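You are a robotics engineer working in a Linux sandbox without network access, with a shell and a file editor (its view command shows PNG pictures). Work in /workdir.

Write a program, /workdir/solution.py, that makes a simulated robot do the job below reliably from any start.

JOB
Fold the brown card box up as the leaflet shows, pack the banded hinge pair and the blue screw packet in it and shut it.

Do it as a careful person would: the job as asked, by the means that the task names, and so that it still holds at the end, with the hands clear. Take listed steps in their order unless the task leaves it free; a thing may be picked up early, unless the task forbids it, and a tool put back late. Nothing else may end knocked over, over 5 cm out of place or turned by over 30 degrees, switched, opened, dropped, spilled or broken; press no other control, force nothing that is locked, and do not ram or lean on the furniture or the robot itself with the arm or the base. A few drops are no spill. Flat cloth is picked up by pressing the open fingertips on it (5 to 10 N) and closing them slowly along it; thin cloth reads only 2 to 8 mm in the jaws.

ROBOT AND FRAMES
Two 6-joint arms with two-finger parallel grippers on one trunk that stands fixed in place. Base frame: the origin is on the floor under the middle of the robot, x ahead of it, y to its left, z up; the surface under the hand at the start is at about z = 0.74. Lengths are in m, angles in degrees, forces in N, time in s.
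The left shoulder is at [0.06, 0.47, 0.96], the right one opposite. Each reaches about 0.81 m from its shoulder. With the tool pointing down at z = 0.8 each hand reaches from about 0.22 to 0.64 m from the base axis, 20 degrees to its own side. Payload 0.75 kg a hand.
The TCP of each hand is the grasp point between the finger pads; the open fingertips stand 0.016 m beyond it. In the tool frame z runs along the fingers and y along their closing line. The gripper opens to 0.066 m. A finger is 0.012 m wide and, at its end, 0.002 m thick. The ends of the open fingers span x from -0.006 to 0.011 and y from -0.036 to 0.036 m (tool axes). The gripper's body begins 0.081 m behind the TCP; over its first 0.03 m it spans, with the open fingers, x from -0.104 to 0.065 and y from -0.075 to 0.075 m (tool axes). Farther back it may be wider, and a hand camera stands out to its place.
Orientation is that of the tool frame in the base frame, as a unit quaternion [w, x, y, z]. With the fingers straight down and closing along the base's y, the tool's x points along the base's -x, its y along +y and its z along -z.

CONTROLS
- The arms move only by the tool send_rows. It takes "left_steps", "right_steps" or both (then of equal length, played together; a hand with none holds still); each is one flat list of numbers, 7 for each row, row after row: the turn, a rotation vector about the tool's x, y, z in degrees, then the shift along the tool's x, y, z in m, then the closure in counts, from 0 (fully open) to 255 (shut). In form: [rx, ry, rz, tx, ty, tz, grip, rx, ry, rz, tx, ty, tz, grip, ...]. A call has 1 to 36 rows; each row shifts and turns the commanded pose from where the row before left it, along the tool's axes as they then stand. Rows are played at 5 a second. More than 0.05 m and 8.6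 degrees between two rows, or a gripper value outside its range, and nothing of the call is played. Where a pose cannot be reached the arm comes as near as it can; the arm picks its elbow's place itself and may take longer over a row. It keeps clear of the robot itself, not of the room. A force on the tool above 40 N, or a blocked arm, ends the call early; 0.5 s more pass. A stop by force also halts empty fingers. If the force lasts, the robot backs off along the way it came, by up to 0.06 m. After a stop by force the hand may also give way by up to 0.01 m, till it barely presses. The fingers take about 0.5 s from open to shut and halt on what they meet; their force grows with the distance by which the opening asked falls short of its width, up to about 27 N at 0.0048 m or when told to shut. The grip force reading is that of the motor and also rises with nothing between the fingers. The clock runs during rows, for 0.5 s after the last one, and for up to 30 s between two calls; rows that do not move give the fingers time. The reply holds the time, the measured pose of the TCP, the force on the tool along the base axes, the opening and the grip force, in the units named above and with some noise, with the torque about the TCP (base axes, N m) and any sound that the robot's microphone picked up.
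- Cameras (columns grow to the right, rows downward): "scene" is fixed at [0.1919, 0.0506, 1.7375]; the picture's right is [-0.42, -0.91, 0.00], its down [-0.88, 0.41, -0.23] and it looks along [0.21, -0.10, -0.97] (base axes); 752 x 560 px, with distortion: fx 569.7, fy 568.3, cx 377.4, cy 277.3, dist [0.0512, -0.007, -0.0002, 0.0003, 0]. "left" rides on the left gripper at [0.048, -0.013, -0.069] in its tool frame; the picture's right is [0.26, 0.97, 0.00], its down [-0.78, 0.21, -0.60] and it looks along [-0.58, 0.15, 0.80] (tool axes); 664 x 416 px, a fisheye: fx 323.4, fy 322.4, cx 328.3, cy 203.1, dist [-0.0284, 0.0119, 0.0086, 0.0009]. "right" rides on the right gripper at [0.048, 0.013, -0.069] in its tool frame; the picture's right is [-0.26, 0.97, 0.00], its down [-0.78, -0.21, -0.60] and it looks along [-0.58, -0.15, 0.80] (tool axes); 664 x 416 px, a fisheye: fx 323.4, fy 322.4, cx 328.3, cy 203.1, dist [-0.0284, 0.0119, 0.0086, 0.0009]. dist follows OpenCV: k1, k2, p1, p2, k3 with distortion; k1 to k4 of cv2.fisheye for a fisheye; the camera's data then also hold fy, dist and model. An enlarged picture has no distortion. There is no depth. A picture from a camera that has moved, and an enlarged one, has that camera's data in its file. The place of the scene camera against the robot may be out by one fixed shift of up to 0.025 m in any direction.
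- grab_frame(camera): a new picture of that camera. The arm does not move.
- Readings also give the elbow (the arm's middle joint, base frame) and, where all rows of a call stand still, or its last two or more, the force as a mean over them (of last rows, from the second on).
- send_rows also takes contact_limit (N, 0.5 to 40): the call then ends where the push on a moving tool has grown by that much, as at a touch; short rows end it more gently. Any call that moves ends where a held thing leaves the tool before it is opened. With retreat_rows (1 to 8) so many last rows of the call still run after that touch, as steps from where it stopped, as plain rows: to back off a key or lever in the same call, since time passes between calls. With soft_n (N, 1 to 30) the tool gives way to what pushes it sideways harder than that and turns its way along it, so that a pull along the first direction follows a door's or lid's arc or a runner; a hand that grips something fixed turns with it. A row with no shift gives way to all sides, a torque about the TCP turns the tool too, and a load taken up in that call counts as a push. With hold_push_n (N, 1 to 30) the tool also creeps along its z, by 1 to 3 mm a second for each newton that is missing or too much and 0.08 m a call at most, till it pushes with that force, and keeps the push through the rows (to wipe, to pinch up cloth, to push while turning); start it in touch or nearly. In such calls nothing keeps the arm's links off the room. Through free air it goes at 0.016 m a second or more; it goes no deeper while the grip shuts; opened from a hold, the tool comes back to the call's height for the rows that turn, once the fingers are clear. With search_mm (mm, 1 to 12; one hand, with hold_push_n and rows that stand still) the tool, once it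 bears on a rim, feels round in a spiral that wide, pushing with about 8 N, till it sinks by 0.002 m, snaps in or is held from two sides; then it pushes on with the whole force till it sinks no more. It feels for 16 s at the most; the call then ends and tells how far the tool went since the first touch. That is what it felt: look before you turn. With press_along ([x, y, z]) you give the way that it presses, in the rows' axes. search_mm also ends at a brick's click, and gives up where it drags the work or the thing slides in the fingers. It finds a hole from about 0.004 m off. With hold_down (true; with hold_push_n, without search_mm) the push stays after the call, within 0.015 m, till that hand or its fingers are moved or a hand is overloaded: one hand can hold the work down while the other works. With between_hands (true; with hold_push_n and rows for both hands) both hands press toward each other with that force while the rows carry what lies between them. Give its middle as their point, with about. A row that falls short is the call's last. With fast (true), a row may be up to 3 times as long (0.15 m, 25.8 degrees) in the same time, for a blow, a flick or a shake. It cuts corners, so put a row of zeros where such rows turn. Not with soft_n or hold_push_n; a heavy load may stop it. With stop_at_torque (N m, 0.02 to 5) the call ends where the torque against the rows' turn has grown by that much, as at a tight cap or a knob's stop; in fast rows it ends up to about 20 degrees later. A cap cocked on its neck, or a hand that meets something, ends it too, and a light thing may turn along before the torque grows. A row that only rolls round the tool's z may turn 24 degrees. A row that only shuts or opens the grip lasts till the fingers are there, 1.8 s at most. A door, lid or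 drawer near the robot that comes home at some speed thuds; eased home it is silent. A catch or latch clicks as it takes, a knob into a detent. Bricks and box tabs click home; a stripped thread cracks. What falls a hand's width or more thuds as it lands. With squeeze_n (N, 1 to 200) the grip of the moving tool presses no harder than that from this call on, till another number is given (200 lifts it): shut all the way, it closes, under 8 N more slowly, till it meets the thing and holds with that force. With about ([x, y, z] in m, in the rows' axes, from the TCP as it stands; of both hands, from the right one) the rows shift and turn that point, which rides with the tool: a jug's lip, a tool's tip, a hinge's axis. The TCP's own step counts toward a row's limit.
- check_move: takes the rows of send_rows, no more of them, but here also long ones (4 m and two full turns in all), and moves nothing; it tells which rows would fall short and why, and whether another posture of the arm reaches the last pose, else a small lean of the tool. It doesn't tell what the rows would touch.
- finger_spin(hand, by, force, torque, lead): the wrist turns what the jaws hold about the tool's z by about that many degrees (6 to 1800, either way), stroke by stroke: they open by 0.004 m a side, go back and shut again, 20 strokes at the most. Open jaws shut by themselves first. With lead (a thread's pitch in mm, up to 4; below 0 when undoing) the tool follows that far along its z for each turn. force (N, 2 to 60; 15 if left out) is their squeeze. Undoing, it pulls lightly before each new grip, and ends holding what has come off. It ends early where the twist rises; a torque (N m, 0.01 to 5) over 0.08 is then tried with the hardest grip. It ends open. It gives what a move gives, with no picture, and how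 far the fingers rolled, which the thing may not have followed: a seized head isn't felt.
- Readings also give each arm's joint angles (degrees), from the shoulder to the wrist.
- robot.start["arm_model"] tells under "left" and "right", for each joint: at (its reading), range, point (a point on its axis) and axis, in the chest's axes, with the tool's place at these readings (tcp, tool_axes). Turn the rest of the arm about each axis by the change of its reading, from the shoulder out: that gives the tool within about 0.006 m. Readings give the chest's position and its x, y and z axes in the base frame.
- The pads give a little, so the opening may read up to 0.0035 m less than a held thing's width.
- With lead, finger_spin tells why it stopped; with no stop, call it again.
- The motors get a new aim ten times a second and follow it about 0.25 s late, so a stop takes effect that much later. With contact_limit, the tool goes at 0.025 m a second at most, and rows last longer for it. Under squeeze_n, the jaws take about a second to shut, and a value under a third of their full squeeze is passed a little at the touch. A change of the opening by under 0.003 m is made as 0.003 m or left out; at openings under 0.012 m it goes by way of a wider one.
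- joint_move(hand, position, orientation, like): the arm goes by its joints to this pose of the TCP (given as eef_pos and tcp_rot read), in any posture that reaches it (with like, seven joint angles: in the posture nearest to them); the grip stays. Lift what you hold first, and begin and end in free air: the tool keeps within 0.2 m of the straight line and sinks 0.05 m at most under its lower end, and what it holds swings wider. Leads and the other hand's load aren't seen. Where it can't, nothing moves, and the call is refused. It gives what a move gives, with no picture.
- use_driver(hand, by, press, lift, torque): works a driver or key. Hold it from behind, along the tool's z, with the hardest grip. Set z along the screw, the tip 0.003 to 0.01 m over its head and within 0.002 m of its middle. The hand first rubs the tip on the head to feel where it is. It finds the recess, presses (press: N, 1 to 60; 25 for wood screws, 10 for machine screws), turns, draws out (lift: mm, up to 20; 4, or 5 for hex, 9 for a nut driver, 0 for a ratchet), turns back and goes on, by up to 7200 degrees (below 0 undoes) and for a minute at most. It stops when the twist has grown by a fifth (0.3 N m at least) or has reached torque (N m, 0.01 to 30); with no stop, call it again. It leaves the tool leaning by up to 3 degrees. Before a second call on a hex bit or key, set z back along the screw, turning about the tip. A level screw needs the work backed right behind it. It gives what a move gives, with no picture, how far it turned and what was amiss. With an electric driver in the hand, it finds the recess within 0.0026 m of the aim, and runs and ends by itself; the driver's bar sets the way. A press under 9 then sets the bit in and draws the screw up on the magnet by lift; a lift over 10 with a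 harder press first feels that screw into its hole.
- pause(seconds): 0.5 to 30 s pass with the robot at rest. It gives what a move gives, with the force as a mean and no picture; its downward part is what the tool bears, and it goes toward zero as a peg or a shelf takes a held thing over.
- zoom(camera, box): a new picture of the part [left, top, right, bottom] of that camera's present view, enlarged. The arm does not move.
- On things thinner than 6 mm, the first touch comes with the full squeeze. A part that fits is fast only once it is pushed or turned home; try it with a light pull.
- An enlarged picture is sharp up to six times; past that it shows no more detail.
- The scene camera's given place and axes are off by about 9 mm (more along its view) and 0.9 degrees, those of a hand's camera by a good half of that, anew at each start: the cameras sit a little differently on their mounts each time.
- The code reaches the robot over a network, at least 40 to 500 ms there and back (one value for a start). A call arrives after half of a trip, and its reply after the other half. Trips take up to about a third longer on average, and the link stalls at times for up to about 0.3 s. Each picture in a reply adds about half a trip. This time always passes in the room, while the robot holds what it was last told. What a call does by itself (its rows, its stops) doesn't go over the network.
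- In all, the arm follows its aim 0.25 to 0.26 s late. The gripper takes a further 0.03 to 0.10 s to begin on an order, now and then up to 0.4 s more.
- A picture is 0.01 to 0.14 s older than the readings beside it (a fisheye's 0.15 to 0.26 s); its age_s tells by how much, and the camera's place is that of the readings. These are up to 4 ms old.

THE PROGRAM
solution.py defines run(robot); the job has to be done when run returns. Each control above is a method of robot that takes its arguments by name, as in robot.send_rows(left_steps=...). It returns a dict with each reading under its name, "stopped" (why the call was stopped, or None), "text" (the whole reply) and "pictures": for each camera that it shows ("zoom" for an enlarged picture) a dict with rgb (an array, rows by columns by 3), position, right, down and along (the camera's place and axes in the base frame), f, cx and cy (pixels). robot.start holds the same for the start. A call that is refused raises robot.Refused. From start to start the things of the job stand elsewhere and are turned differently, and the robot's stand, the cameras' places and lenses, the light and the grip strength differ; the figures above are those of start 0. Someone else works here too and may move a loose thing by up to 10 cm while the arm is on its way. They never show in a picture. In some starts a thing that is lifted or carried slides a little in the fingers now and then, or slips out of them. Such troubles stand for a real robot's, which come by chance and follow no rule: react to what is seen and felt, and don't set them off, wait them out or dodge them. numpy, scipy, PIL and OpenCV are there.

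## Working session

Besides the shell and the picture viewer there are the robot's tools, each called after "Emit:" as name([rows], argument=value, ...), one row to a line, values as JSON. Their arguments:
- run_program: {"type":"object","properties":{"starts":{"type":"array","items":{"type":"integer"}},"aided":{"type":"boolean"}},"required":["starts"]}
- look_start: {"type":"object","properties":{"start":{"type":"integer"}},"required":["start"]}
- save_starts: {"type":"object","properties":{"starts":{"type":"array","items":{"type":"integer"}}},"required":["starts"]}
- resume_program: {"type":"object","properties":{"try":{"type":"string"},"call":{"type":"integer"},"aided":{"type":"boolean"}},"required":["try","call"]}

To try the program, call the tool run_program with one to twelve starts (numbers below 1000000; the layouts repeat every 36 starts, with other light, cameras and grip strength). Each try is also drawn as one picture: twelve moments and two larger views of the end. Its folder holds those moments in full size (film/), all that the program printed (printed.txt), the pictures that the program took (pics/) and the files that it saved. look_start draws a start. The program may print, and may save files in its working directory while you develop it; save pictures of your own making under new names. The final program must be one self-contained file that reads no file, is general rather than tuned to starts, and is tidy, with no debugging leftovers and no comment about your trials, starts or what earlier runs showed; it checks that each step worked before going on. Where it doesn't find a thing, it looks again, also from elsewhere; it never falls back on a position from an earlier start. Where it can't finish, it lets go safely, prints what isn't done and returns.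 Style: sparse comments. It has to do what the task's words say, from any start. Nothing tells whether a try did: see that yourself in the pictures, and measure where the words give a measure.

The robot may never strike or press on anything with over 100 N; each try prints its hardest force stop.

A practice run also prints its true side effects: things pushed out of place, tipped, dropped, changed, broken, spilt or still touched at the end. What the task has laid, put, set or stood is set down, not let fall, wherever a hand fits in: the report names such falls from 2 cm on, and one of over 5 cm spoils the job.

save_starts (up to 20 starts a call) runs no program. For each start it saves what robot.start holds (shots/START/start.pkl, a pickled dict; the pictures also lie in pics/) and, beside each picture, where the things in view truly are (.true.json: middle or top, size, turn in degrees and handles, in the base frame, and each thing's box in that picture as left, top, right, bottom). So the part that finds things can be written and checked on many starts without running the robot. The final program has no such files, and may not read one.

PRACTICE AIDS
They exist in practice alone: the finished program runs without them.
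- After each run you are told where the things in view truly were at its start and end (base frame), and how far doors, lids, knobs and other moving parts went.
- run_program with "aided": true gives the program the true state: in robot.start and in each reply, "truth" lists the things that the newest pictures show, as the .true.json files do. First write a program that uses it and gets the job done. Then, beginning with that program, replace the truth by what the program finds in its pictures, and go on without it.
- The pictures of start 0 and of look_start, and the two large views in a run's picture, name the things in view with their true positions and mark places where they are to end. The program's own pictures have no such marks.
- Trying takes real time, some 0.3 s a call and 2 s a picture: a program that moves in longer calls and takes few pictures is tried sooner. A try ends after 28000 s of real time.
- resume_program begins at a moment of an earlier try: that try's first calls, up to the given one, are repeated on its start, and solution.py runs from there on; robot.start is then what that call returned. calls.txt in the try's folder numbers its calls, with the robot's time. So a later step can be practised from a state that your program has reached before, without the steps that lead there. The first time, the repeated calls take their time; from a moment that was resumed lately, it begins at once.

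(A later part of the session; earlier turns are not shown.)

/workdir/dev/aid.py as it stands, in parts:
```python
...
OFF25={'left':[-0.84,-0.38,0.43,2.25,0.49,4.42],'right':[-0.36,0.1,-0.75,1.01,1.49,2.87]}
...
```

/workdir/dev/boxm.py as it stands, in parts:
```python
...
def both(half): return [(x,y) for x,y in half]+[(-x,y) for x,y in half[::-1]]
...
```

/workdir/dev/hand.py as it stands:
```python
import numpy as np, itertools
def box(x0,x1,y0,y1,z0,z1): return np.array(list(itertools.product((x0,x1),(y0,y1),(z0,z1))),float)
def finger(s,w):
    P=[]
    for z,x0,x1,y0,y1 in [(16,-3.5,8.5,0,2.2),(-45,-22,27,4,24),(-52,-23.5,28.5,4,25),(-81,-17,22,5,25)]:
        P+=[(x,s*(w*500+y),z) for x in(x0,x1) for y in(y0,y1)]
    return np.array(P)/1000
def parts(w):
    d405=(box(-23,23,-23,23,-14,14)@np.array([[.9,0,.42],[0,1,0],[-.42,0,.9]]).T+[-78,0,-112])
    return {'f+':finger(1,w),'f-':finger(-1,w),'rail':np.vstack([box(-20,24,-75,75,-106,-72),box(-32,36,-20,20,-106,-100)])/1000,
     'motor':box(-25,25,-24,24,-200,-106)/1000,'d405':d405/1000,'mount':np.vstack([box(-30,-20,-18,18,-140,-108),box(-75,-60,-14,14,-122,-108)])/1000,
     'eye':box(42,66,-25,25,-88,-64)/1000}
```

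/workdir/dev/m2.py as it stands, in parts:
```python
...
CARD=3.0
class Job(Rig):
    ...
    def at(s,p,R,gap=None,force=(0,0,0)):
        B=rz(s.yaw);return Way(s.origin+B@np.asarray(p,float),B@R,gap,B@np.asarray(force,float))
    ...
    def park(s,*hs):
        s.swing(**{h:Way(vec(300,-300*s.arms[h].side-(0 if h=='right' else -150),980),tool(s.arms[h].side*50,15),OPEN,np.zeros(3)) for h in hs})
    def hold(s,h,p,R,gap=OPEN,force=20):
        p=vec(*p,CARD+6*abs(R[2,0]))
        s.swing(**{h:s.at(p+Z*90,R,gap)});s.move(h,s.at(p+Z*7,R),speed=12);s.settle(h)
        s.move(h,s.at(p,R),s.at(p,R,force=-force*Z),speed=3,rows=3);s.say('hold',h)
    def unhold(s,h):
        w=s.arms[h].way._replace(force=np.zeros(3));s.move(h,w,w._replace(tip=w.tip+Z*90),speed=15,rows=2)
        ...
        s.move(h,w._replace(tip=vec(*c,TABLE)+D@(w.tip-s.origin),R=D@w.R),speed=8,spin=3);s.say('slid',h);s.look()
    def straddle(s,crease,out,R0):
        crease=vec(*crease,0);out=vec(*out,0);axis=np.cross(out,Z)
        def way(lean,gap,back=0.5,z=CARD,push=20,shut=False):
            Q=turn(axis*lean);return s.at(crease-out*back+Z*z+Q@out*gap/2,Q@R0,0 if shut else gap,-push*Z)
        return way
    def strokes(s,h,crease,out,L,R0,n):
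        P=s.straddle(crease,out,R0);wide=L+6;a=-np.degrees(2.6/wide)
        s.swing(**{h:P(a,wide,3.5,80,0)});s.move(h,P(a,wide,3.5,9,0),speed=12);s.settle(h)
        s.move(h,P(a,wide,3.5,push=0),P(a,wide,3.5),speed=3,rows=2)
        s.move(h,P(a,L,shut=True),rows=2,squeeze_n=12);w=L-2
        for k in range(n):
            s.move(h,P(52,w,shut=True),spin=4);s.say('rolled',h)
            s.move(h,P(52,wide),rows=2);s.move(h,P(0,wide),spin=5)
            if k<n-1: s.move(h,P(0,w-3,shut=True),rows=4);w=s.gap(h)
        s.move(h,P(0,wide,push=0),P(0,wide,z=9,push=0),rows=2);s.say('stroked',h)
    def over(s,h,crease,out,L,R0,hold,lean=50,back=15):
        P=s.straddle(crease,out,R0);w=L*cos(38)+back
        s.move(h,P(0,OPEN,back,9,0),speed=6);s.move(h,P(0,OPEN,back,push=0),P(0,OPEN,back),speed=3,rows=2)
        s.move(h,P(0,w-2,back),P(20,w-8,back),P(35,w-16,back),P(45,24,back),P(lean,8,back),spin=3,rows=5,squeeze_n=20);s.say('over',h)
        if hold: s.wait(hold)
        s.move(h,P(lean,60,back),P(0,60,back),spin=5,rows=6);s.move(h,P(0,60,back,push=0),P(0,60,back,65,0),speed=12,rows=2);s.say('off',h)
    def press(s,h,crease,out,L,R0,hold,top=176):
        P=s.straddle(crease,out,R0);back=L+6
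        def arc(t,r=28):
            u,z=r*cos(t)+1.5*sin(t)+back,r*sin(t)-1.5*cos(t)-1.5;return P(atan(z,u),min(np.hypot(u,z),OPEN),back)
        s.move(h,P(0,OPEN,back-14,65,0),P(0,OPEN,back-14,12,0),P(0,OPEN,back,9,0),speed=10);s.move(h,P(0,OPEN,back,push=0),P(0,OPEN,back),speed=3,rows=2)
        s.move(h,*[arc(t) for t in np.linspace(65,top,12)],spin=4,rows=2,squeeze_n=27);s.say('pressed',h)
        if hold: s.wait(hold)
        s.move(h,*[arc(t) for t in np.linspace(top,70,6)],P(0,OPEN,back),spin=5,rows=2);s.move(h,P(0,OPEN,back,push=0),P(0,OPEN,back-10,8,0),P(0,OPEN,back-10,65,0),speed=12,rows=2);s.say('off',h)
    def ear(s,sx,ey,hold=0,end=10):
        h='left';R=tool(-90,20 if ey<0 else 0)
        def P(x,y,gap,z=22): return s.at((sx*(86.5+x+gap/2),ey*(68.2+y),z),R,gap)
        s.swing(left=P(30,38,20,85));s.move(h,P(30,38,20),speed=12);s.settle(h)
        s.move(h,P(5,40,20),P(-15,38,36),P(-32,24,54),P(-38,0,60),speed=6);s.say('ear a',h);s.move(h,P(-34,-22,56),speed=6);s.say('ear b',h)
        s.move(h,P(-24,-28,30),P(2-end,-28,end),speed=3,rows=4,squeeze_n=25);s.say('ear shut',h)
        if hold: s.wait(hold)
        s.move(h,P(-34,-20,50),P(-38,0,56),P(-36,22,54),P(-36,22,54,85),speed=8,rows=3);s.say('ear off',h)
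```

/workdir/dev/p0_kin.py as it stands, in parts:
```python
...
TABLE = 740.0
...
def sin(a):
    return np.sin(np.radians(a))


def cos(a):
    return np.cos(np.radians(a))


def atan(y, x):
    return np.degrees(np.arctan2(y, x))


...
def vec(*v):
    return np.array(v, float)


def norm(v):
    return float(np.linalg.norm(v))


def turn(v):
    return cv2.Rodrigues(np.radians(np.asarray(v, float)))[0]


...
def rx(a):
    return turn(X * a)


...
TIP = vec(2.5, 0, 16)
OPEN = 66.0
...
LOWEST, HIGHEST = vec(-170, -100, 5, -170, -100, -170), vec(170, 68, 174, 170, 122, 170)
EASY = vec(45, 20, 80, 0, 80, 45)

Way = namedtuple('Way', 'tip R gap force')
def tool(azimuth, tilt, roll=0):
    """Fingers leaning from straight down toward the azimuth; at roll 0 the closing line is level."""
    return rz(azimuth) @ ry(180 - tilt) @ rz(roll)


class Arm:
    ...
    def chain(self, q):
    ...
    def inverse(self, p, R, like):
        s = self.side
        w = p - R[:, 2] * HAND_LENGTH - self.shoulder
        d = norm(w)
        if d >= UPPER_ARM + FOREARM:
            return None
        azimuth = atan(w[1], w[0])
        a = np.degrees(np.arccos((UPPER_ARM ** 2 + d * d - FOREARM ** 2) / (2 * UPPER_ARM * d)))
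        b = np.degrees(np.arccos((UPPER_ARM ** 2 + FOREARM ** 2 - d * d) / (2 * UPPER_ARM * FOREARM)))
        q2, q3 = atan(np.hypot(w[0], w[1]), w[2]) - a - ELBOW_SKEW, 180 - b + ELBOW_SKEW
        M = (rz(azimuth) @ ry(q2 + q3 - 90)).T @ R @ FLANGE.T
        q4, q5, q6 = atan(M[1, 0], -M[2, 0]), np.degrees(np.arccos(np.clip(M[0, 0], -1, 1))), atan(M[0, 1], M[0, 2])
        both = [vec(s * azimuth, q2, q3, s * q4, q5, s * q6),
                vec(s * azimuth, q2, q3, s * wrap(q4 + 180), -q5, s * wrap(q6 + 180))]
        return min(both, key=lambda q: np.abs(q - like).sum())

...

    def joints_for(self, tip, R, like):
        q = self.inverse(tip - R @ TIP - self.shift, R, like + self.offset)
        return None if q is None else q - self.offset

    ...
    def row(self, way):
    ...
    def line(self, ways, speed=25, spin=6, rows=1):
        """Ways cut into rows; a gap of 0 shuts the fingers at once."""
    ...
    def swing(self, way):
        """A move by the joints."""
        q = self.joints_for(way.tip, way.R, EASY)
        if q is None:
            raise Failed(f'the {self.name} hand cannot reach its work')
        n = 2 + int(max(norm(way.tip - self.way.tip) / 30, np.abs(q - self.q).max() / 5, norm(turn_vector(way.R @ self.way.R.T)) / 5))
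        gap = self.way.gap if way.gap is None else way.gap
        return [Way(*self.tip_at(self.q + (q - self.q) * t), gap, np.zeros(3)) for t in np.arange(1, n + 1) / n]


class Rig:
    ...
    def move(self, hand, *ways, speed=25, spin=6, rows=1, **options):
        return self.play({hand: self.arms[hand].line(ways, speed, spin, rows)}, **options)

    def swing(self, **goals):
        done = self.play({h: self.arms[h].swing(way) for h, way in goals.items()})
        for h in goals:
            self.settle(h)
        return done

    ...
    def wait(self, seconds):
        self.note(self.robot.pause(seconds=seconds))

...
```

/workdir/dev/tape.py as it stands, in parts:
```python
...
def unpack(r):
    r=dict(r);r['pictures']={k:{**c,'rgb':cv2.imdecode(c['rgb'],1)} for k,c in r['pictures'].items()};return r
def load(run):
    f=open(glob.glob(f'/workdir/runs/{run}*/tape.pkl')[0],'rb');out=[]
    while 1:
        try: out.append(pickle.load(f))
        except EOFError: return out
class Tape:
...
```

```bash
cd /workdir; python3 - <<'E'
s=open('dev/m2.py').read()
i=s.index("    def strokes(");
s=s[:i]+'''    def strokes(s,h,crease,out,L,R0,n):
        P=s.straddle(crease,out,R0);d=4;wide=L+11;a=-np.degrees(2.8/wide)
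        s.swing(**{h:P(a,wide,d,80,0)});s.move(h,P(a,wide,d,9,0),speed=12);s.settle(h)
        s.move(h,P(a,wide,d,push=0),P(a,wide,d),speed=3,rows=2)
        s.move(h,P(a,L+d,d),P(a,L+d-1,d,shut=True),rows=3,squeeze_n=11);w=s.gap(h)
        for k in range(n):
            s.move(h,P(48,w-4,d,shut=True),spin=4);s.say('rolled',h)
            s.move(h,P(48,wide,d),rows=3);s.move(h,P(0,wide,d),spin=5)
            if k<n-1: s.move(h,P(0,w-3,d),P(0,w-5,d,shut=True),rows=3);w=s.gap(h)
        s.move(h,P(0,wide,d,push=0),P(0,wide,d,8,0),rows=2);s.say('stroked',h)
    def over(s,h,crease,out,L,R0,back=18):
        P=s.straddle(crease,out,R0)
        s.move(h,P(0,OPEN,back,8,0),speed=6);s.move(h,P(0,OPEN,back,push=0),P(0,OPEN,back),speed=3,rows=2)
        s.move(h,P(2,L*cos(38)+back,back),P(12,40,back),P(25,23,back),P(35,15,back),spin=3,rows=5,squeeze_n=12);s.say('over',h)
        s.move(h,P(30,40,back),P(0,OPEN,back),spin=5,rows=5);s.move(h,P(0,OPEN,back,push=0),P(0,OPEN,back,8,0),rows=2);s.say('off',h)
    def press(s,h,crease,out,R0,back,top,hold,r=28):
        P=s.straddle(crease,out,R0)
        def arc(t):
            u,z=r*cos(t)+1.5*sin(t)+back,r*sin(t)-1.5*cos(t)-1.5;return P(atan(z,u),min(np.hypot(u,z),OPEN),back)
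        s.move(h,P(0,OPEN,back,8,0),speed=6);s.move(h,P(0,OPEN,back,push=0),P(0,OPEN,back),speed=3,rows=2)
        s.move(h,*[arc(t) for t in np.linspace(65,top,10)],spin=4,rows=2,squeeze_n=20);s.say('pressed',h)
        if hold: s.wait(hold);s.say('held',h)
        s.move(h,*[arc(t) for t in np.linspace(top,70,6)],P(0,OPEN,back-6),spin=5,rows=2);s.move(h,P(0,OPEN,back-6,push=0),P(0,OPEN,back-14,8,0),P(0,OPEN,back-14,75,0),speed=12,rows=2);s.say('off',h)
    def ear(s,sx,ey,hold=10,top=155):
        h='left';r=38
        def P(t,gap,z=27):
            d=vec(-sx*sin(t),ey*cos(t),0);az=atan(d[1],d[0])
            return s.at(vec(sx*86.5,ey*68.2,z)+d*r,tool(az,20) if sx<0 else tool(az+180,0),gap)
        s.swing(left=P(-5,36,85));s.move(h,P(-5,36),speed=12);s.settle(h);s.move(h,P(-3,5),rows=4);s.say('fork',h)
        s.move(h,*[P(t,5) for t in np.linspace(10,80,8)]);s.say('half',h)
        s.move(h,*[P(t,5) for t in np.linspace(90,top,8)]);s.say('ear in',h)
        if hold: s.wait(hold)
        s.move(h,*[P(t,5) for t in np.linspace(top,92,8)],P(90,24),P(90,24,85),speed=12,rows=1);s.say('ear off',h)
'''
open('dev/m2.py','w').write(s)
E
cat > dev/chk.py <<'E'
"""Dry run: reach, joint limits and clearance between the hands and to the table."""
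import sys;sys.path.insert(0,'/workdir/dev')
from p0_kin import *
import hand, itertools
from scipy.spatial import cKDTree
from tape import load,unpack
np.set_printoptions(precision=0,suppress=True,linewidth=200)
def cloud(P):
    out=[P]
    for i,j in itertools.combinations(range(len(P)),2):
        n=int(norm(P[i]-P[j])/8)+1;out.append(P[i]+(P[j]-P[i])*np.linspace(0,1,n+1)[:,None])
    A=np.vstack(out);return A[np.unique((A/4).round(),axis=0,return_index=True)[1]]
CL={}
def body(arm,way):
    g=int(round(way.gap/6)*6)
    if g not in CL: CL[g]={n:cloud(P*1000)-TIP for n,P in hand.parts(g/1000).items()}
    return {n:way.tip+P@way.R.T for n,P in CL[g].items()}
class Fake:
    n=0
    def __init__(s,run): s.start=unpack(load(run)[0][2])
    def __getattr__(s,n): return lambda **k: s.start
def dry(Job,run='019'):
    class Dry(Job):
        worst={};seen=False
        def play(s,paths,**k):
            n=max(len(p) for p in paths.values())
            for i in range(n):
                for h,p in paths.items():
                    a=s.arms[h];q0=a.q;a.row(p[min(i,len(p)-1)]);w=a.way
                    s.low(h[0]+' limit',min((a.q-LOWEST).min(),(HIGHEST-a.q).min()));s.low(h[0]+' jump',-np.abs(a.q-q0).max())
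                    s.low(h[0]+' reach',606-norm(a.chain(a.q)[3][3]-a.shoulder));s.low(h[0]+' q5',abs(a.q[4]))
                    B=body(a,w);m=min((P[:,2].min()-TABLE,n) for n,P in B.items() if n[0]!='f');s.low(h[0]+' table',*m)
                    s.low(h[0]+' body',min((P[P[:,2]<860,0].min(initial=999) for P in B.values()))-172)
                if i%2==0:
                    A,B=(body(a,a.way) for a in s.arms.values())
                    if norm(s.arms['left'].way.tip-s.arms['right'].way.tip)<400:
                        T=cKDTree(np.vstack(list(B.values())));s.low('hands',*min((T.query(P)[0].min(),n) for n,P in A.items()))
            return True
        def low(s,k,v,n=''):
            if v<s.worst.get(k,(1e9,))[0]: s.worst[k]=(v,n)
        def settle(s,h): pass
        def gap(s,h): return s.arms[h].way.gap or 45
        def look(s):
            if not s.seen: Job.look(s);s.seen=True
        def drag(s,h,c,yaw): Job.drag(s,h,c,yaw);s.origin,s.yaw=vec(*c,TABLE),yaw
        def snap(s,*a): pass
        def say(s,tag,*hs):
            lim={'limit':5,'jump':-14,'reach':12,'q5':8,'table':12,'body':12,'hands':25}
            bad=[f'{k} {v:.0f}{n}' for k,(v,n) in s.worst.items() if v<lim[k.split()[-1]]]
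            if bad: print(tag,bad)
            s.worst.clear()
    return Dry,Fake(run)
if __name__=='__main__':
    sys.path.insert(0,'/workdir');import solution
    solution.Job,fake=dry(solution.Job);solution.Tape=lambda r:r;solution.run(fake)
E
cat > solution.py <<'E'
import sys;sys.path.insert(0,'/workdir/dev')
from m2 import *
def run(robot):
    b=Job(Tape(robot),OFF25)
    b.park('left','right');b.robot.grab_frame(camera='scene')
    b.hold('left',(0,40),tool(-90,0),force=10);b.drag('left',(403,175),0);b.unhold('left');b.look()
    b.strokes('left',(0,-128.3),(0,-1),46.7,tool(0,0),1);b.unhold('left');b.look()
    for sx in(-1,1):
        a=('left',(sx*86.5,10),(sx,0));R=tool(-90,0)
        b.strokes(*a,50,R,2);b.look();b.over(*a,50,R);b.look();b.press(*a,R,40,141,20);b.look()
    for sx in(1,-1):
        b.park('left');b.hold('right',(-sx*50,-105),tool(90,45),20);b.look()
        for ey in(1,-1): b.ear(sx,ey);b.look()
        b.park('left');b.unhold('right')
    b.park('right');b.snap();b.say('ears')
E
time python3 dev/chk.py
```

```text
rolled ['l jump -16']
stroked ['l jump -16']
off ['l jump -15']
fork ['l limit 5', 'l reach 12']
half ['hands 13eye']
ear in ['hands 25rail']
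ear off ['hands 23eye']
real	0m2.635s
user	0m2.474s
sys	0m0.138s
```

```bash
cd /workdir; sed -i 's/(-sx\*50,-105)/(-sx*62,-110)/' solution.py; python3 dev/chk.py
```

```text
rolled ['l jump -16']
stroked ['l jump -16']
off ['l jump -15']
fork ['l limit 5', 'l reach 12']
half ['hands 21eye']
```

Emit:
run_program(starts=[25], aided=true)

```text
start 25: the program ran to its end; ended at 343 s after 106 calls; force stops 1, the hardest at 47 N; side effects: none; picture: runs/021_start25/film.png
truly, at the start (base frame, m): brown card box middle [0.354, 0.162, 0.741], turned 1.0 degrees; banded hinge pair middle [0.326, -0.119, 0.749], turned -51.0 degrees; brown card box inside top [0.354, 0.164, 0.743], turned 1.0 degrees; blue screw packet middle [0.49, -0.056, 0.751], turned 145.0 degrees; steel rod middle [0.337, -0.268, 0.809], turned -90.0 degrees; brown card box back wall middle [0.352, 0.259, 0.741], turned to -0.0 degrees (shut 90.0, open 0.0); brown card box inner wall middle [0.358, 0.009, 0.741], turned to -0.0 degrees (shut 90.0, open 0.0); brown card box right back ear middle [0.463, 0.261, 0.741], turned to 0.0 degrees (shut 90.0, open 0.0); brown card box right side middle [0.466, 0.164, 0.741], turned to -0.0 degrees (shut 90.0, open 0.0); brown card box wall top middle [0.357, 0.037, 0.741], turned to -0.0 degrees (shut 90.0, open 0.0); lugged wing middle [0.405, -0.304, 0.805], turned 90.0 degrees; brown card box front wall middle [0.356, 0.065, 0.741], turned to -0.0 degrees (shut 90.0, open 0.0); brown card box lid middle [0.35, 0.35, 0.741], turned to -0.0 degrees (shut 90.0, open 0.0); brass finial middle [0.274, -0.268, 0.769], turned -90.0 degrees; brown card box right lid wing middle [0.451, 0.355, 0.741], turned to 0.0 degrees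 (shut 90.0, open 0.0); brown card box left front ear middle [0.245, 0.062, 0.741], turned to -0.0 degrees (shut 90.0, open 0.0)
truly, at the end (base frame, m): brown card box middle [0.348, 0.192, 0.742], turned 7.0 degrees; banded hinge pair middle [0.326, -0.119, 0.749], turned -51.0 degrees; brown card box inside top [0.347, 0.194, 0.743], turned 7.0 degrees; blue screw packet middle [0.49, -0.056, 0.751], turned 145.0 degrees; steel rod middle [0.337, -0.268, 0.809], turned -90.0 degrees; black coil spring middle [0.337, -0.328, 0.791], turned -90.0 degrees; lugged wing middle [0.405, -0.304, 0.805], turned 90.0 degrees; brass finial middle [0.274, -0.268, 0.769], turned -90.0 degrees; brass tension collar middle [0.274, -0.328, 0.755], turned -90.0 degrees; parts board middle [0.339, -0.298, 0.765], turned -90.0 degrees; brown card box lid flap middle [0.316, 0.465, 0.742], turned to -0.0 degrees (shut 90.0, open 0.0); brown card box lid middle [0.326, 0.379, 0.742], turned to 0.0 degrees (shut 90.0, open 0.0); brown card box left lid wing middle [0.225, 0.37, 0.742], turned to 0.3 degrees (shut 90.0, open 0.0); brown card box right lid wing middle [0.426, 0.394, 0.742], turned to 0.1 degrees (shut 90.0, open 0.0); brown card box left back ear middle [0.273, 0.254, 0.774], turned to 84.8 degrees (shut 90.0, open 0.0); brown card box back wall middle [0.336, 0.288, 0.742], turned to 0.1 degrees (shut 90.0, open 0.0)
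truly, parts that move: brown card box back wall turns from 90 (shut) to 0 (open) degrees: -0 at the start, -0.9 to 0.2 on the way, 0.1 at the end; brown card box inner wall turns from 90 (shut) to 0 (open) degrees: -0 at the start, -0 to 47 on the way, 14 at the end; brown card box right back ear turns from 90 (shut) to 0 (open) degrees: 0 at the start, -2.5 to 0.2 on the way, -1.2 at the end; brown card box right side turns from 90 (shut) to 0 (open) degrees: -0 at the start, -0 to 75.3 on the way, 39.9 at the end; brown card box wall top turns from 90 (shut) to 0 (open) degrees: -0 at the start, -1.5 to 7.6 on the way, -1.5 at the end; brown card box front wall turns from 90 (shut) to 0 (open) degrees: -0 at the start, -0.2 to 1.8 on the way, -0.2 at the end; brown card box lid turns from 90 (shut) to 0 (open) degrees: -0 at the start, -0.2 to 0.1 on the way, 0 at the end; brown card box right lid wing turns from 90 (shut) to 0 (open) degrees: 0 at the start, 0 to 0.1 on the way, 0.1 at the end
,1,13] w65/0  @397,170,0.7
12 rolled |l e[-3,3,1] F[-4,6,22] w49/9 iw47 wt8 @398,175,0.4
15 stroked |l e[-1,3,-4] F[2,-3,-2] w57/0 iw18 @399,175,0.3
21 rolled |l e[-1,1,-3] F[-3,0,13] w40/0 ls22 @401,174,0.6
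25 rolled |l e[-3,1,2] F[-11,7,24] w43/10 ls71 @402,174,0.6
28 stroked |l e[-1,1,-3] F[2,-4,-3] w60/0 ls32 @403,175,0.1 stopped in row 2 (left hand): the force on the tool passed its limit at 47 N (the readings are from after the stop); the commanded pose is now the mea
31 over |l e[-1,-1,1] F[-6,3,20] w16/2 ls129 @403,175,0.4
33 off |l e[0,2,-4] F[1,-2,-3] w66/0 ls64 @404,178,0.0
36 pressed |l e[-3,0,1] F[-14,7,23] w24/2 lbe-10 lfe-10 ls140 @403,178,-0.4
37 held |l e[-1,-1,1] F[-8,3,23] w26/0 lbe-8 lfe-8 ls138 @406,177,-0.4
39 off |l e[1,0,-3] F[0,1,-2] w65/0 ls81 @402,178,-0.5
44 rolled |l e[-1,0,3] F[-5,3,20] w47/9 rs51 @400,179,0.4
48 rolled |l e[-1,-2,3] F[-6,2,21] w44/9 rs68 @400,180,0.5
51 stroked |l e[1,-1,0] F[2,-1,-2] w61/0 rs32 @400,181,0.2
54 over |l e[7,3,9] F[1,2,27] w39/10 rs69 @383,183,1.1
56 off |l e[1,1,1] F[3,-2,-2] w66/0 rs34 @383,183,0.9
59 pressed |l e[9,3,12] F[4,4,31] w34/17 rs74 @352,187,1.4
60 held |l e[8,2,12] F[3,4,30] w33/19  @352,186,1.3
62 off |l e[3,-1,-1] F[0,1,-2] w66/0 rs41 @356,183,1.2
66 hold |r e[0,0,0] F[3,8,14] w20/0  @356,182,1.3
69 fork |l e[-1,1,-1] F[4,-1,-3] w6/0  @355,181,1.3
70 half |l e[0,0,-1] F[-3,3,1] w6/0  @355,181,1.3
71 ear in |l e[-1,0,-1] F[-3,2,2] w6/0  @355,181,1.3
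73 ear off |l e[1,-2,-3] F[0,0,-3] w24/0  @355,180,1.4
76 fork |l e[-1,2,-1] F[1,-2,-2] w6/0  @355,180,1.4
77 half |l e[1,2,-1] F[5,-6,-2] w6/0  @355,180,1.4
78 ear in |l e[2,1,1] F[-3,3,1] w6/0  @355,180,1.3
80 ear off |l e[1,0,-1] F[-1,0,-2] w24/0  @355,180,1.3
86 hold |r e[-1,0,0] F[6,9,18] w20/0  @355,180,1.4
90 fork |l e[0,0,-1] F[0,-2,2] w6/0 lbe4 ls85 @355,179,1.3
91 half |l e[-1,1,-3] F[2,-4,-2] w6/0 lbe75 ls89 @355,179,1.3
92 ear in |l e[2,2,-1] F[0,4,0] w7/9 lbe143 ls79 @357,181,0.0
94 ear off |l e[0,0,0] F[0,0,-1] w4/0 lbe135 ls81 @356,180,0.2 stopped in row 5 (left hand): the held thing left the tool; the commanded pose is now the measured one
97 fork |l e[-2,-1,-2] F[0,0,1] w7/0 lbe85 lfe4 ls84 @356,180,0.7
98 half |l e[0,-1,-1] F[-1,4,2] w5/2 lfe69 ls86 @364,187,1.3
99 ear in |l e[-1,-7,1] F[-2,0,2] w6/7 iw13 lfe135 ls83 @347,189,6.0
101 ear off |l e[0,0,0] F[-2,1,0] w5/1 lfe125 ls87 @348,192,6.9 stopped in row 6 (left hand): the held thing left the tool; the commanded pose is now the measured one
106 ears  @348,192,7.0
```

```bash
cd /workdir; head -12 runs/021_start25/printed.txt | cut -c1-200
```

```text
5 hold |l e[0,0,0] F[-1,-1,20] w66/0  @354,162,1.3
6 slid |l e[-4,-4,1] F[-8,1,13] w65/0  @397,170,0.7
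12 rolled |l e[-3,3,1] F[-4,6,22] w49/9 iw47 wt8 @398,175,0.4
15 stroked |l e[-1,3,-4] F[2,-3,-2] w57/0 iw18 @399,175,0.3
21 rolled |l e[-1,1,-3] F[-3,0,13] w40/0 ls22 @401,174,0.6
25 rolled |l e[-3,1,2] F[-11,7,24] w43/10 ls71 @402,174,0.6
28 stroked |l e[-1,1,-3] F[2,-4,-3] w60/0 ls32 @403,175,0.1 stopped in row 2 (left hand): the force on the tool passed its limit at 47 N (the readings are from after the stop); the commanded pose is n
31 over |l e[-1,-1,1] F[-6,3,20] w16/2 ls129 @403,175,0.4
33 off |l e[0,2,-4] F[1,-2,-3] w66/0 ls64 @404,178,0.0
36 pressed |l e[-3,0,1] F[-14,7,23] w24/2 lbe-10 lfe-10 ls140 @403,178,-0.4
37 held |l e[-1,-1,1] F[-8,3,23] w26/0 lbe-8 lfe-8 ls138 @406,177,-0.4
39 off |l e[1,0,-3] F[0,1,-2] w65/0 ls81 @402,178,-0.5
```

```bash
cd /workdir; for d in runs/011* runs/007* runs/021*; do echo $d; stat -c '%y %n' $d/solution.py $d/pics/000_scene.png $d/printed.txt $d/film.png | cut -c12-19,36-; tail -1 $d/calls.txt; done; nproc
```

```text
runs/011_start14
18:25:14 runs/011_start14/solution.py
00:00:00 runs/011_start14/pics/000_scene.png
18:25:14 runs/011_start14/printed.txt
00:00:00 runs/011_start14/film.png
81 194.5 s send_rows
runs/011_start25
18:25:12 runs/011_start25/solution.py
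00:00:00 runs/011_start25/pics/000_scene.png
18:25:12 runs/011_start25/printed.txt
00:00:00 runs/011_start25/film.png
81 183.2 s send_rows
runs/011_start3
18:25:13 runs/011_start3/solution.py
00:00:00 runs/011_start3/pics/000_scene.png
18:25:13 runs/011_start3/printed.txt
00:00:00 runs/011_start3/film.png
81 184.2 s send_rows
runs/007_start25
18:09:00 runs/007_start25/solution.py
00:00:00 runs/007_start25/pics/000_scene.png
18:09:01 runs/007_start25/printed.txt
00:00:00 runs/007_start25/film.png
63 77.3 s send_rows
runs/007_start8
18:08:57 runs/007_start8/solution.py
00:00:00 runs/007_start8/pics/000_scene.png
18:08:57 runs/007_start8/printed.txt
00:00:00 runs/007_start8/film.png
63 86.4 s send_rows
runs/021_start25
19:25:12 runs/021_start25/solution.py
00:00:00 runs/021_start25/pics/000_scene.png
19:30:36 runs/021_start25/printed.txt
00:00:00 runs/021_start25/film.png
106 343.3 s zoom
2
```

```bash
cd /workdir; python3 - <<'E'
s=open('dev/m2.py').read()
i=s.index("    def straddle(");
s=s[:i]+'''    def straddle(s,crease,out,R0):
        crease=vec(*crease,0);out=vec(*out,0);axis=np.cross(out,Z)
        def way(lean,gap,back,z=CARD,push=18):
            Q=turn(axis*lean);return s.at(crease-out*back+Z*z+Q@out*gap/2,Q@R0,gap,-push*Z)
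        return way
    def stroke(s,h,P,L,start,back,first=False):
        a=-np.degrees(2.8/(L+back+6)) if start<5 else 0;wide=min(OPEN,L*cos(start)+back+8)
        if first: s.swing(**{h:P(a,wide,back,70,0)});s.move(h,P(a,wide,back,9,0),speed=14);s.settle(h)
        high=L*sin(start)-1.5*cos(start)-1.5;ways=[]
        for lean in np.linspace(a,45,7):
            k=np.clip((high+back*sin(lean)+1.5*cos(lean))/L,0,1) if start>=5 else back*sin(lean)/L
            gap=L*np.sqrt(1-k*k)+1.5*k+back*cos(lean)-1.5*sin(lean)
            ways.append(P(lean,gap-1,back)._replace(gap=gap-5) if k<.93 else P(lean,back*cos(lean)+12,back))
            if k>=.93: break
        if start>30: lean=max(min(lean,42),36);ways+=[P(lean,back*cos(lean)+g,back) for g in(14,8,2)]
        last=lean;arm=s.arms[h]
        path=arm.line([P(a,wide,back,7,0),P(a,wide,back,push=0),P(a,wide,back),ways[0],ways[0]],speed=5,rows=2)
        s.play({h:path},squeeze_n=11);s.say('pinch',h);s.move(h,*ways[1:],spin=4,speed=5,rows=2);s.say('rolled',h)
        s.move(h,P(last-8,wide,back,push=10),speed=5,rows=4);s.move(h,P(0,OPEN,back,push=10),P(0,OPEN,back,7,0),rows=2);s.say('off',h)
    def press(s,h,P,back,top,hold,r=28):
        def arc(t):
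            u,z=r*cos(t)+1.5*sin(t)+back,r*sin(t)-1.5*cos(t)-1.5;return P(atan(z,u),min(np.hypot(u,z),OPEN),back)
        s.move(h,P(0,OPEN,back,7,0),P(0,OPEN,back,push=0),P(0,OPEN,back),speed=6,rows=2)
        s.move(h,*[arc(t) for t in np.linspace(65,top,10)],spin=4,rows=2,squeeze_n=20);s.say('pressed',h)
        if hold: s.wait(hold);s.say('held',h)
        s.move(h,*[arc(t) for t in np.linspace(top,70,8)],P(0,OPEN,back-4,push=5),P(0,OPEN,back-14,8,0),P(0,OPEN,back-14,70,0),speed=14);s.say('off',h)
    def ear(s,sx,ey,hold=12,top=158):
        h='left';r=38
        def P(t,gap,z=27):
            d=vec(-sx*sin(t),ey*cos(t),0);az=atan(d[1],d[0])
            return s.at(vec(sx*86.5,ey*68.2,z)+d*r,tool(az,20) if sx<0 else tool(az+180,0),gap)
        s.swing(left=P(-5,36,80));s.move(h,P(-5,36),speed=14);s.settle(h);s.move(h,P(-3,5),rows=4)
        s.move(h,*[P(t,5) for t in np.linspace(10,top,12)],spin=7);s.say('ear in',h)
        if hold: s.wait(hold)
        s.move(h,P(top-14,14),rows=3);s.move(h,*[P(t,g) for t,g in zip(np.linspace(top-25,92,4),(16,20,24,24))],P(90,24,80),speed=14,spin=7);s.say('ear off',h)
    def scoop(s):
        h='right';R=tool(90,35)
        def P(r,a): return s.at((0,-71.6-r*cos(a),1.5+r*sin(a)),R,40)
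        s.swing(right=P(135,30));s.move(h,P(114,4),speed=12);s.settle(h)
        s.move(h,P(100,5),P(94,15),P(89,35),speed=6);s.say('scoop',h)
        s.move(h,*[P(86,a) for a in(50,65,80,88,93)],speed=8);s.say('up',h)
        s.move(h,P(90,70),P(110,50),P(150,50),speed=12);s.say('off',h)
    def roll(s,x=-40):
        h='right'
        def P(y,z,lean,gap):
            Q=rx(lean);return s.at(vec(x,y,z)-Q@Y*gap/2,Q@tool(0,0),gap)
        def A(r,a): return P(-71.6-r*cos(a),1.5+r*sin(a),45,30)
        def B(b,r=28):
            y,z=-71.6+6.6*sin(b)+r*sin(2*b)-2.5*cos(2*b),51.6+6.6*cos(b)+r*cos(2*b)+2.5*sin(2*b);lean=min(45,(180-2*b)*.75)
            return P(y,z,lean,max((y+73.1)/cos(lean),30 if b<45 else 8))
        s.swing(right=A(140,42));s.move(h,A(86,36),speed=12);s.settle(h)
        s.move(h,*[A(86,a) for a in(50,65,80,92)],speed=8);s.say('up',h)
        for bs in((12,20,28,36,45),(52,60,67),(74,80),(85,90)): s.move(h,*map(B,bs),speed=5,spin=4,rows=2,squeeze_n=27);s.say(f'roll {bs[-1]}',h)
        s.move(h,B(90)._replace(gap=0),rows=6);s.say('shut',h)
        s.move(h,P(-50,24,0,36),rows=5);s.say('open',h);s.move(h,P(-50,90,0,36),speed=12);s.say('off',h)
'''
open('dev/m2.py','w').write(s)
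E
cat > solution.py <<'E'
import sys;sys.path.insert(0,'/workdir/dev')
from m2 import *
def run(robot):
    b=Job(Tape(robot),OFF25);h='left'
    b.park('left','right');b.robot.grab_frame(camera='scene')
    b.hold('left',(0,40),tool(-90,0),force=10);b.drag('left',(405,178),0);b.unhold('left');b.look()
    for sx in(-1,1):
        for k,(t,d) in enumerate(((0,5),(21,13),(36,20))): b.stroke(h,b.straddle((sx*86.5,10),(sx,0),tool(-90,0)),50,t,d,k==0);b.look()
        b.press(h,b.straddle((sx*86.5,10),(sx,0),tool(-90,0)),40,146,15);b.look()
    for sx in(1,-1):
        b.hold('right',(-sx*62,-110),tool(90,45),20);b.look()
        for ey in(-1,1): b.ear(sx,ey);b.look()
        b.unhold('right')
    b.park('right')
    for k,(t,d) in enumerate(((0,5),(21,13))): b.stroke(h,b.straddle((0,-128.3),(0,-1),tool(0,0)),46.7,t,d,k==0);b.look()
    b.unhold(h);b.hold(h,(0,0),tool(-90,45),0);b.look();b.scoop();b.drag(h,(385,50),0);b.roll();b.park('right');b.unhold(h);b.park('left');b.snap();b.say('front')
E
python3 dev/chk.py
```

```text
off ['l jump -17']
off ['l jump -17']
off ['l jump -18']
ear in ['l limit 5', 'hands 24eye']
hold ['r limit 4']
ear in ['l jump -19']
ear off ['l jump -20']
pinch ['r limit 4']
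hold ['l q5 2']
roll 90 ['hands 7d405']
shut ['hands 4d405']
open ['hands 4d405']
off ['hands 1d405']
front ['l q5 0']
```

```bash
cd /workdir; python3 - <<'E'
s=open('dev/p0_kin.py').read()
s=s.replace("        return min(both, key=lambda q: np.abs(q - like).sum())","        return both[0] if like is None else min(both, key=lambda q: np.abs(q - like).sum())")
s=s.replace("""    def joints_for(self, tip, R, like):
        q = self.inverse(tip - R @ TIP - self.shift, R, like + self.offset)""","""    def joints_for(self, tip, R, like=None):
        q = self.inverse(tip - R @ TIP - self.shift, R, like)""")
s=s.replace("q = self.joints_for(way.tip, way.R, EASY)","q = self.joints_for(way.tip, way.R)").replace("EASY = vec(45, 20, 80, 0, 80, 45)\n","")
open('dev/p0_kin.py','w').write(s)
s=open('dev/chk.py').read()
s=s.replace("T=cKDTree(np.vstack(list(B.values())));s.low('hands',*min((T.query(P)[0].min(),n) for n,P in A.items()))","T={m:cKDTree(P) for m,P in B.items()};s.low('hands',*min((t.query(P,distance_upper_bound=40)[0].min(),n+'/'+m) for n,P in A.items() for m,t in T.items()))")
open('dev/chk.py','w').write(s)
E
sed -i 's/b.hold(h,(0,0),tool(-90,45),0)/b.hold(h,(0,12),tool(-90,46),0)/' solution.py; python3 dev/chk.py
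```

```text
off ['l jump -17']
off ['l jump -17']
off ['l jump -18']
ear in ['l limit 5', 'hands 24eye/rail']
hold ['r limit 4']
ear in ['l jump -19']
ear off ['l jump -20']
pinch ['r limit 4']
roll 90 ['hands 22d405/rail']
shut ['hands 15d405/rail']
open ['hands 15d405/rail']
off ['hands 15d405/rail']
```

Emit:
run_program(starts=[25], aided=true)

```text
start 25: the program crashed; ended at 88 s after 31 calls; force stops 2, the hardest at 49 N; side effects: none; picture: runs/022_start25/film.png
truly, at the start (base frame, m): brown card box middle [0.354, 0.162, 0.741], turned 1.0 degrees; banded hinge pair middle [0.326, -0.119, 0.749], turned -51.0 degrees; brown card box inside top [0.354, 0.164, 0.743], turned 1.0 degrees; blue screw packet middle [0.49, -0.056, 0.751], turned 145.0 degrees; steel rod middle [0.337, -0.268, 0.809], turned -90.0 degrees; brown card box back wall middle [0.352, 0.259, 0.741], turned to -0.0 degrees (shut 90.0, open 0.0); brown card box inner wall middle [0.358, 0.009, 0.741], turned to -0.0 degrees (shut 90.0, open 0.0); brown card box right back ear middle [0.463, 0.261, 0.741], turned to 0.0 degrees (shut 90.0, open 0.0); brown card box right side middle [0.466, 0.164, 0.741], turned to -0.0 degrees (shut 90.0, open 0.0); brown card box wall top middle [0.357, 0.037, 0.741], turned to -0.0 degrees (shut 90.0, open 0.0); lugged wing middle [0.405, -0.304, 0.805], turned 90.0 degrees; brown card box front wall middle [0.356, 0.065, 0.741], turned to -0.0 degrees (shut 90.0, open 0.0); brown card box lid middle [0.35, 0.35, 0.741], turned to -0.0 degrees (shut 90.0, open 0.0); brass finial middle [0.274, -0.268, 0.769], turned -90.0 degrees; brown card box right lid wing middle [0.451, 0.355, 0.741], turned to 0.0 degrees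 (shut 90.0, open 0.0); brown card box left front ear middle [0.245, 0.062, 0.741], turned to -0.0 degrees (shut 90.0, open 0.0)
truly, at the end (base frame, m): brown card box middle [0.507, 0.175, 0.741], turned -2.0 degrees; banded hinge pair middle [0.326, -0.119, 0.749], turned -51.0 degrees; brown card box inside top [0.507, 0.177, 0.743], turned -2.0 degrees; blue screw packet middle [0.49, -0.056, 0.751], turned 145.0 degrees; brown card box right side middle [0.619, 0.171, 0.742], turned to 1.1 degrees (shut 90.0, open 0.0); brown card box back wall middle [0.511, 0.272, 0.742], turned to 0.0 degrees (shut 90.0, open 0.0); brown card box right back ear middle [0.623, 0.267, 0.742], turned to 0.3 degrees (shut 90.0, open 0.0); brown card box front wall middle [0.504, 0.079, 0.742], turned to 0.1 degrees (shut 90.0, open 0.0); brown card box left side middle [0.417, 0.179, 0.766], turned to 80.2 degrees (shut 90.0, open 0.0); brown card box right front ear middle [0.615, 0.073, 0.742], turned to 0.7 degrees (shut 90.0, open 0.0); brown card box wall top middle [0.502, 0.05, 0.742], turned to -0.1 degrees (shut 90.0, open 0.0); brown card box left back ear middle [0.417, 0.275, 0.766], turned to -7.1 degrees (shut 90.0, open 0.0); brown card box left front ear middle [0.409, 0.082, 0.766], turned to -7.2 degrees (shut 90.0, open 0.0); brown card box inner wall middle [0.501, 0.022, 0.742], turned to -0.1 degrees (shut 90.0, open 0.0); brown card box lid middle [0.515, 0.363, 0.742], turned to -0.0 degrees (shut 90.0, open 0.0); brown card box right lid wing middle [0.616, 0.362, 0.742], turned to 0.2 degrees (shut 90.0, open 0.0)
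truly, parts that move: brown card box back wall turns from 90 (shut) to 0 (open) degrees: -0 at the start, -0 to 0.2 on the way, 0 at the end; brown card box inner wall turns from 90 (shut) to 0 (open) degrees: -0 at the start, -0.1 to -0 on the way, -0.1 at the end; brown card box right back ear turns from 90 (shut) to 0 (open) degrees: 0 at the start, 0 to 0.3 on the way, 0.3 at the end; brown card box right side turns from 90 (shut) to 0 (open) degrees: -0 at the start, -0 to 1.2 on the way, 1.1 at the end; brown card box wall top turns from 90 (shut) to 0 (open) degrees: -0 at the start, -0.1 to -0 on the way, -0.1 at the end; brown card box front wall turns from 90 (shut) to 0 (open) degrees: -0 at the start, -0 to 0.7 on the way, 0.1 at the end; brown card box lid turns from 90 (shut) to 0 (open) degrees: -0 at the start, -0.2 to -0 on the way, -0 at the end; brown card box right lid wing turns from 90 (shut) to 0 (open) degrees: 0 at the start, 0 to 0.2 on the way, 0.2 at the end
173,1.6
11 rolled |l e[-4,1,1] F[-12,5,22] w49/5 ls52 @401,173,1.3
13 off |l e[-1,0,-3] F[2,-2,-2] w65/0 ls22 @407,174,1.6
14 pinch |l e[0,0,0] F[2,-5,21] w63/10  @407,174,1.6
15 rolled |l e[0,0,0] F[-2,1,5] w47/1 ls81 @408,174,1.6 stopped in row 12 (left hand): the held thing left the tool; the commanded pose is now the measured one
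17 off |l e[-1,1,-1] F[2,-2,-3] w66/0 ls40 @410,175,1.6
18 pinch |l e[1,-1,0] F[3,-3,14] w58/4 ls45 @408,176,1.3
19 rolled |l e[-3,0,0] F[-10,6,22] w14/0 ls123 @415,177,1.4
21 off |l e[3,0,-3] F[4,-4,-2] w66/0 ls63 @423,178,2.3 stopped in row 2 (left hand): the force on the tool passed its limit at 40 N (the readings are from after the stop); the commanded pose is now the mea
23 pressed |l e[-1,0,2] F[0,-2,18] w24/5 lbe-15 lfe-15 ls142 @423,178,2.4
24 held |l e[-1,0,2] F[0,0,13] w24/3 lbe-21 lfe-21 @424,178,2.4
25 off |l e[0,0,0] F[2,0,8] w24/4  @424,178,2.4 stopped in row 1 (left hand): the held thing left the tool; the commanded pose is now the measured one
28 pinch |l e[5,2,3] F[10,-2,21] w50/2 lbe-7 lfe-7 ls85 @512,175,-2.2
29 rolled |l e[0,0,0] F[-3,2,4] w49/0 ls82 @507,176,-2.4 stopped in row 12 (left hand): the force on the tool passed its limit at 49 N (the readings are from after the stop); the commanded pose is now the me
31 off |l e[3,1,7] F[-3,2,-1] w65/0 ls80 @507,175,-2.2
Traceback (most recent call last):
  File "solution.py", line 8, in run
    for k,(t,d) in enumerate(((0,5),(21,13),(36,20))): b.stroke(h,b.straddle((sx*86.5,10),(sx,0),tool(-90,0)),50,t,d,k==0);b.look()
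                                                       ~~~~~~~~^^^^^^^^^^^^^^^^^^^^^^^^^^^^^^^^^^^^^^^^^^^^^^^^^^^^^^^^^^^
  File "/workdir/dev/m2.py", line 49, in stroke
    s.play({h:path},squeeze_n=11);s.say('pinch',h);s.move(h,*ways[1:],spin=4,speed=5,rows=2);s.say('rolled',h)
    ~~~~~~^^^^^^^^^^^^^^^^^^^^^^^
  File "/workdir/dev/p0_kin.py", line 216, in play
    steps = {h + '_steps': [float(x) for way in p[i:i + 36] for x in self.arms[h].row(way)] for h, p in paths.items()}
                                                                     ~~~~~~~~~~~~~~~~^^^^^
  File "/workdir/dev/p0_kin.py", line 165, in row
    raise Failed(f'the {self.name} hand cannot reach its work')
p0_kin.Failed: the left hand cannot reach its work
```

```bash
cd /workdir; head -26 runs/022_start25/printed.txt | cut -c1-170
```

```text
5 hold |l e[0,0,1] F[0,-2,14] w66/0  @355,161,1.3
6 slid |l e[-5,-4,1] F[-8,1,13] w65/0  @400,172,1.3
10 pinch |l e[-2,0,1] F[0,-5,18] w58/9  @401,173,1.6
11 rolled |l e[-4,1,1] F[-12,5,22] w49/5 ls52 @401,173,1.3
13 off |l e[-1,0,-3] F[2,-2,-2] w65/0 ls22 @407,174,1.6
14 pinch |l e[0,0,0] F[2,-5,21] w63/10  @407,174,1.6
15 rolled |l e[0,0,0] F[-2,1,5] w47/1 ls81 @408,174,1.6 stopped in row 12 (left hand): the held thing left the tool; the commanded pose is now the measured one
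17 off |l e[-1,1,-1] F[2,-2,-3] w66/0 ls40 @410,175,1.6
18 pinch |l e[1,-1,0] F[3,-3,14] w58/4 ls45 @408,176,1.3
19 rolled |l e[-3,0,0] F[-10,6,22] w14/0 ls123 @415,177,1.4
21 off |l e[3,0,-3] F[4,-4,-2] w66/0 ls63 @423,178,2.3 stopped in row 2 (left hand): the force on the tool passed its limit at 40 N (the readings are from after the stop)
23 pressed |l e[-1,0,2] F[0,-2,18] w24/5 lbe-15 lfe-15 ls142 @423,178,2.4
24 held |l e[-1,0,2] F[0,0,13] w24/3 lbe-21 lfe-21 @424,178,2.4
25 off |l e[0,0,0] F[2,0,8] w24/4  @424,178,2.4 stopped in row 1 (left hand): the held thing left the tool; the commanded pose is now the measured one
28 pinch |l e[5,2,3] F[10,-2,21] w50/2 lbe-7 lfe-7 ls85 @512,175,-2.2
29 rolled |l e[0,0,0] F[-3,2,4] w49/0 ls82 @507,176,-2.4 stopped in row 12 (left hand): the force on the tool passed its limit at 49 N (the readings are from after the st
31 off |l e[3,1,7] F[-3,2,-1] w65/0 ls80 @507,175,-2.2
Traceback (most recent call last):
  File "solution.py", line 8, in run
    for k,(t,d) in enumerate(((0,5),(21,13),(36,20))): b.stroke(h,b.straddle((sx*86.5,10),(sx,0),tool(-90,0)),50,t,d,k==0);b.look()
                                                       ~~~~~~~~^^^^^^^^^^^^^^^^^^^^^^^^^^^^^^^^^^^^^^^^^^^^^^^^^^^^^^^^^^^
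  File "/workdir/dev/m2.py", line 49, in stroke
```

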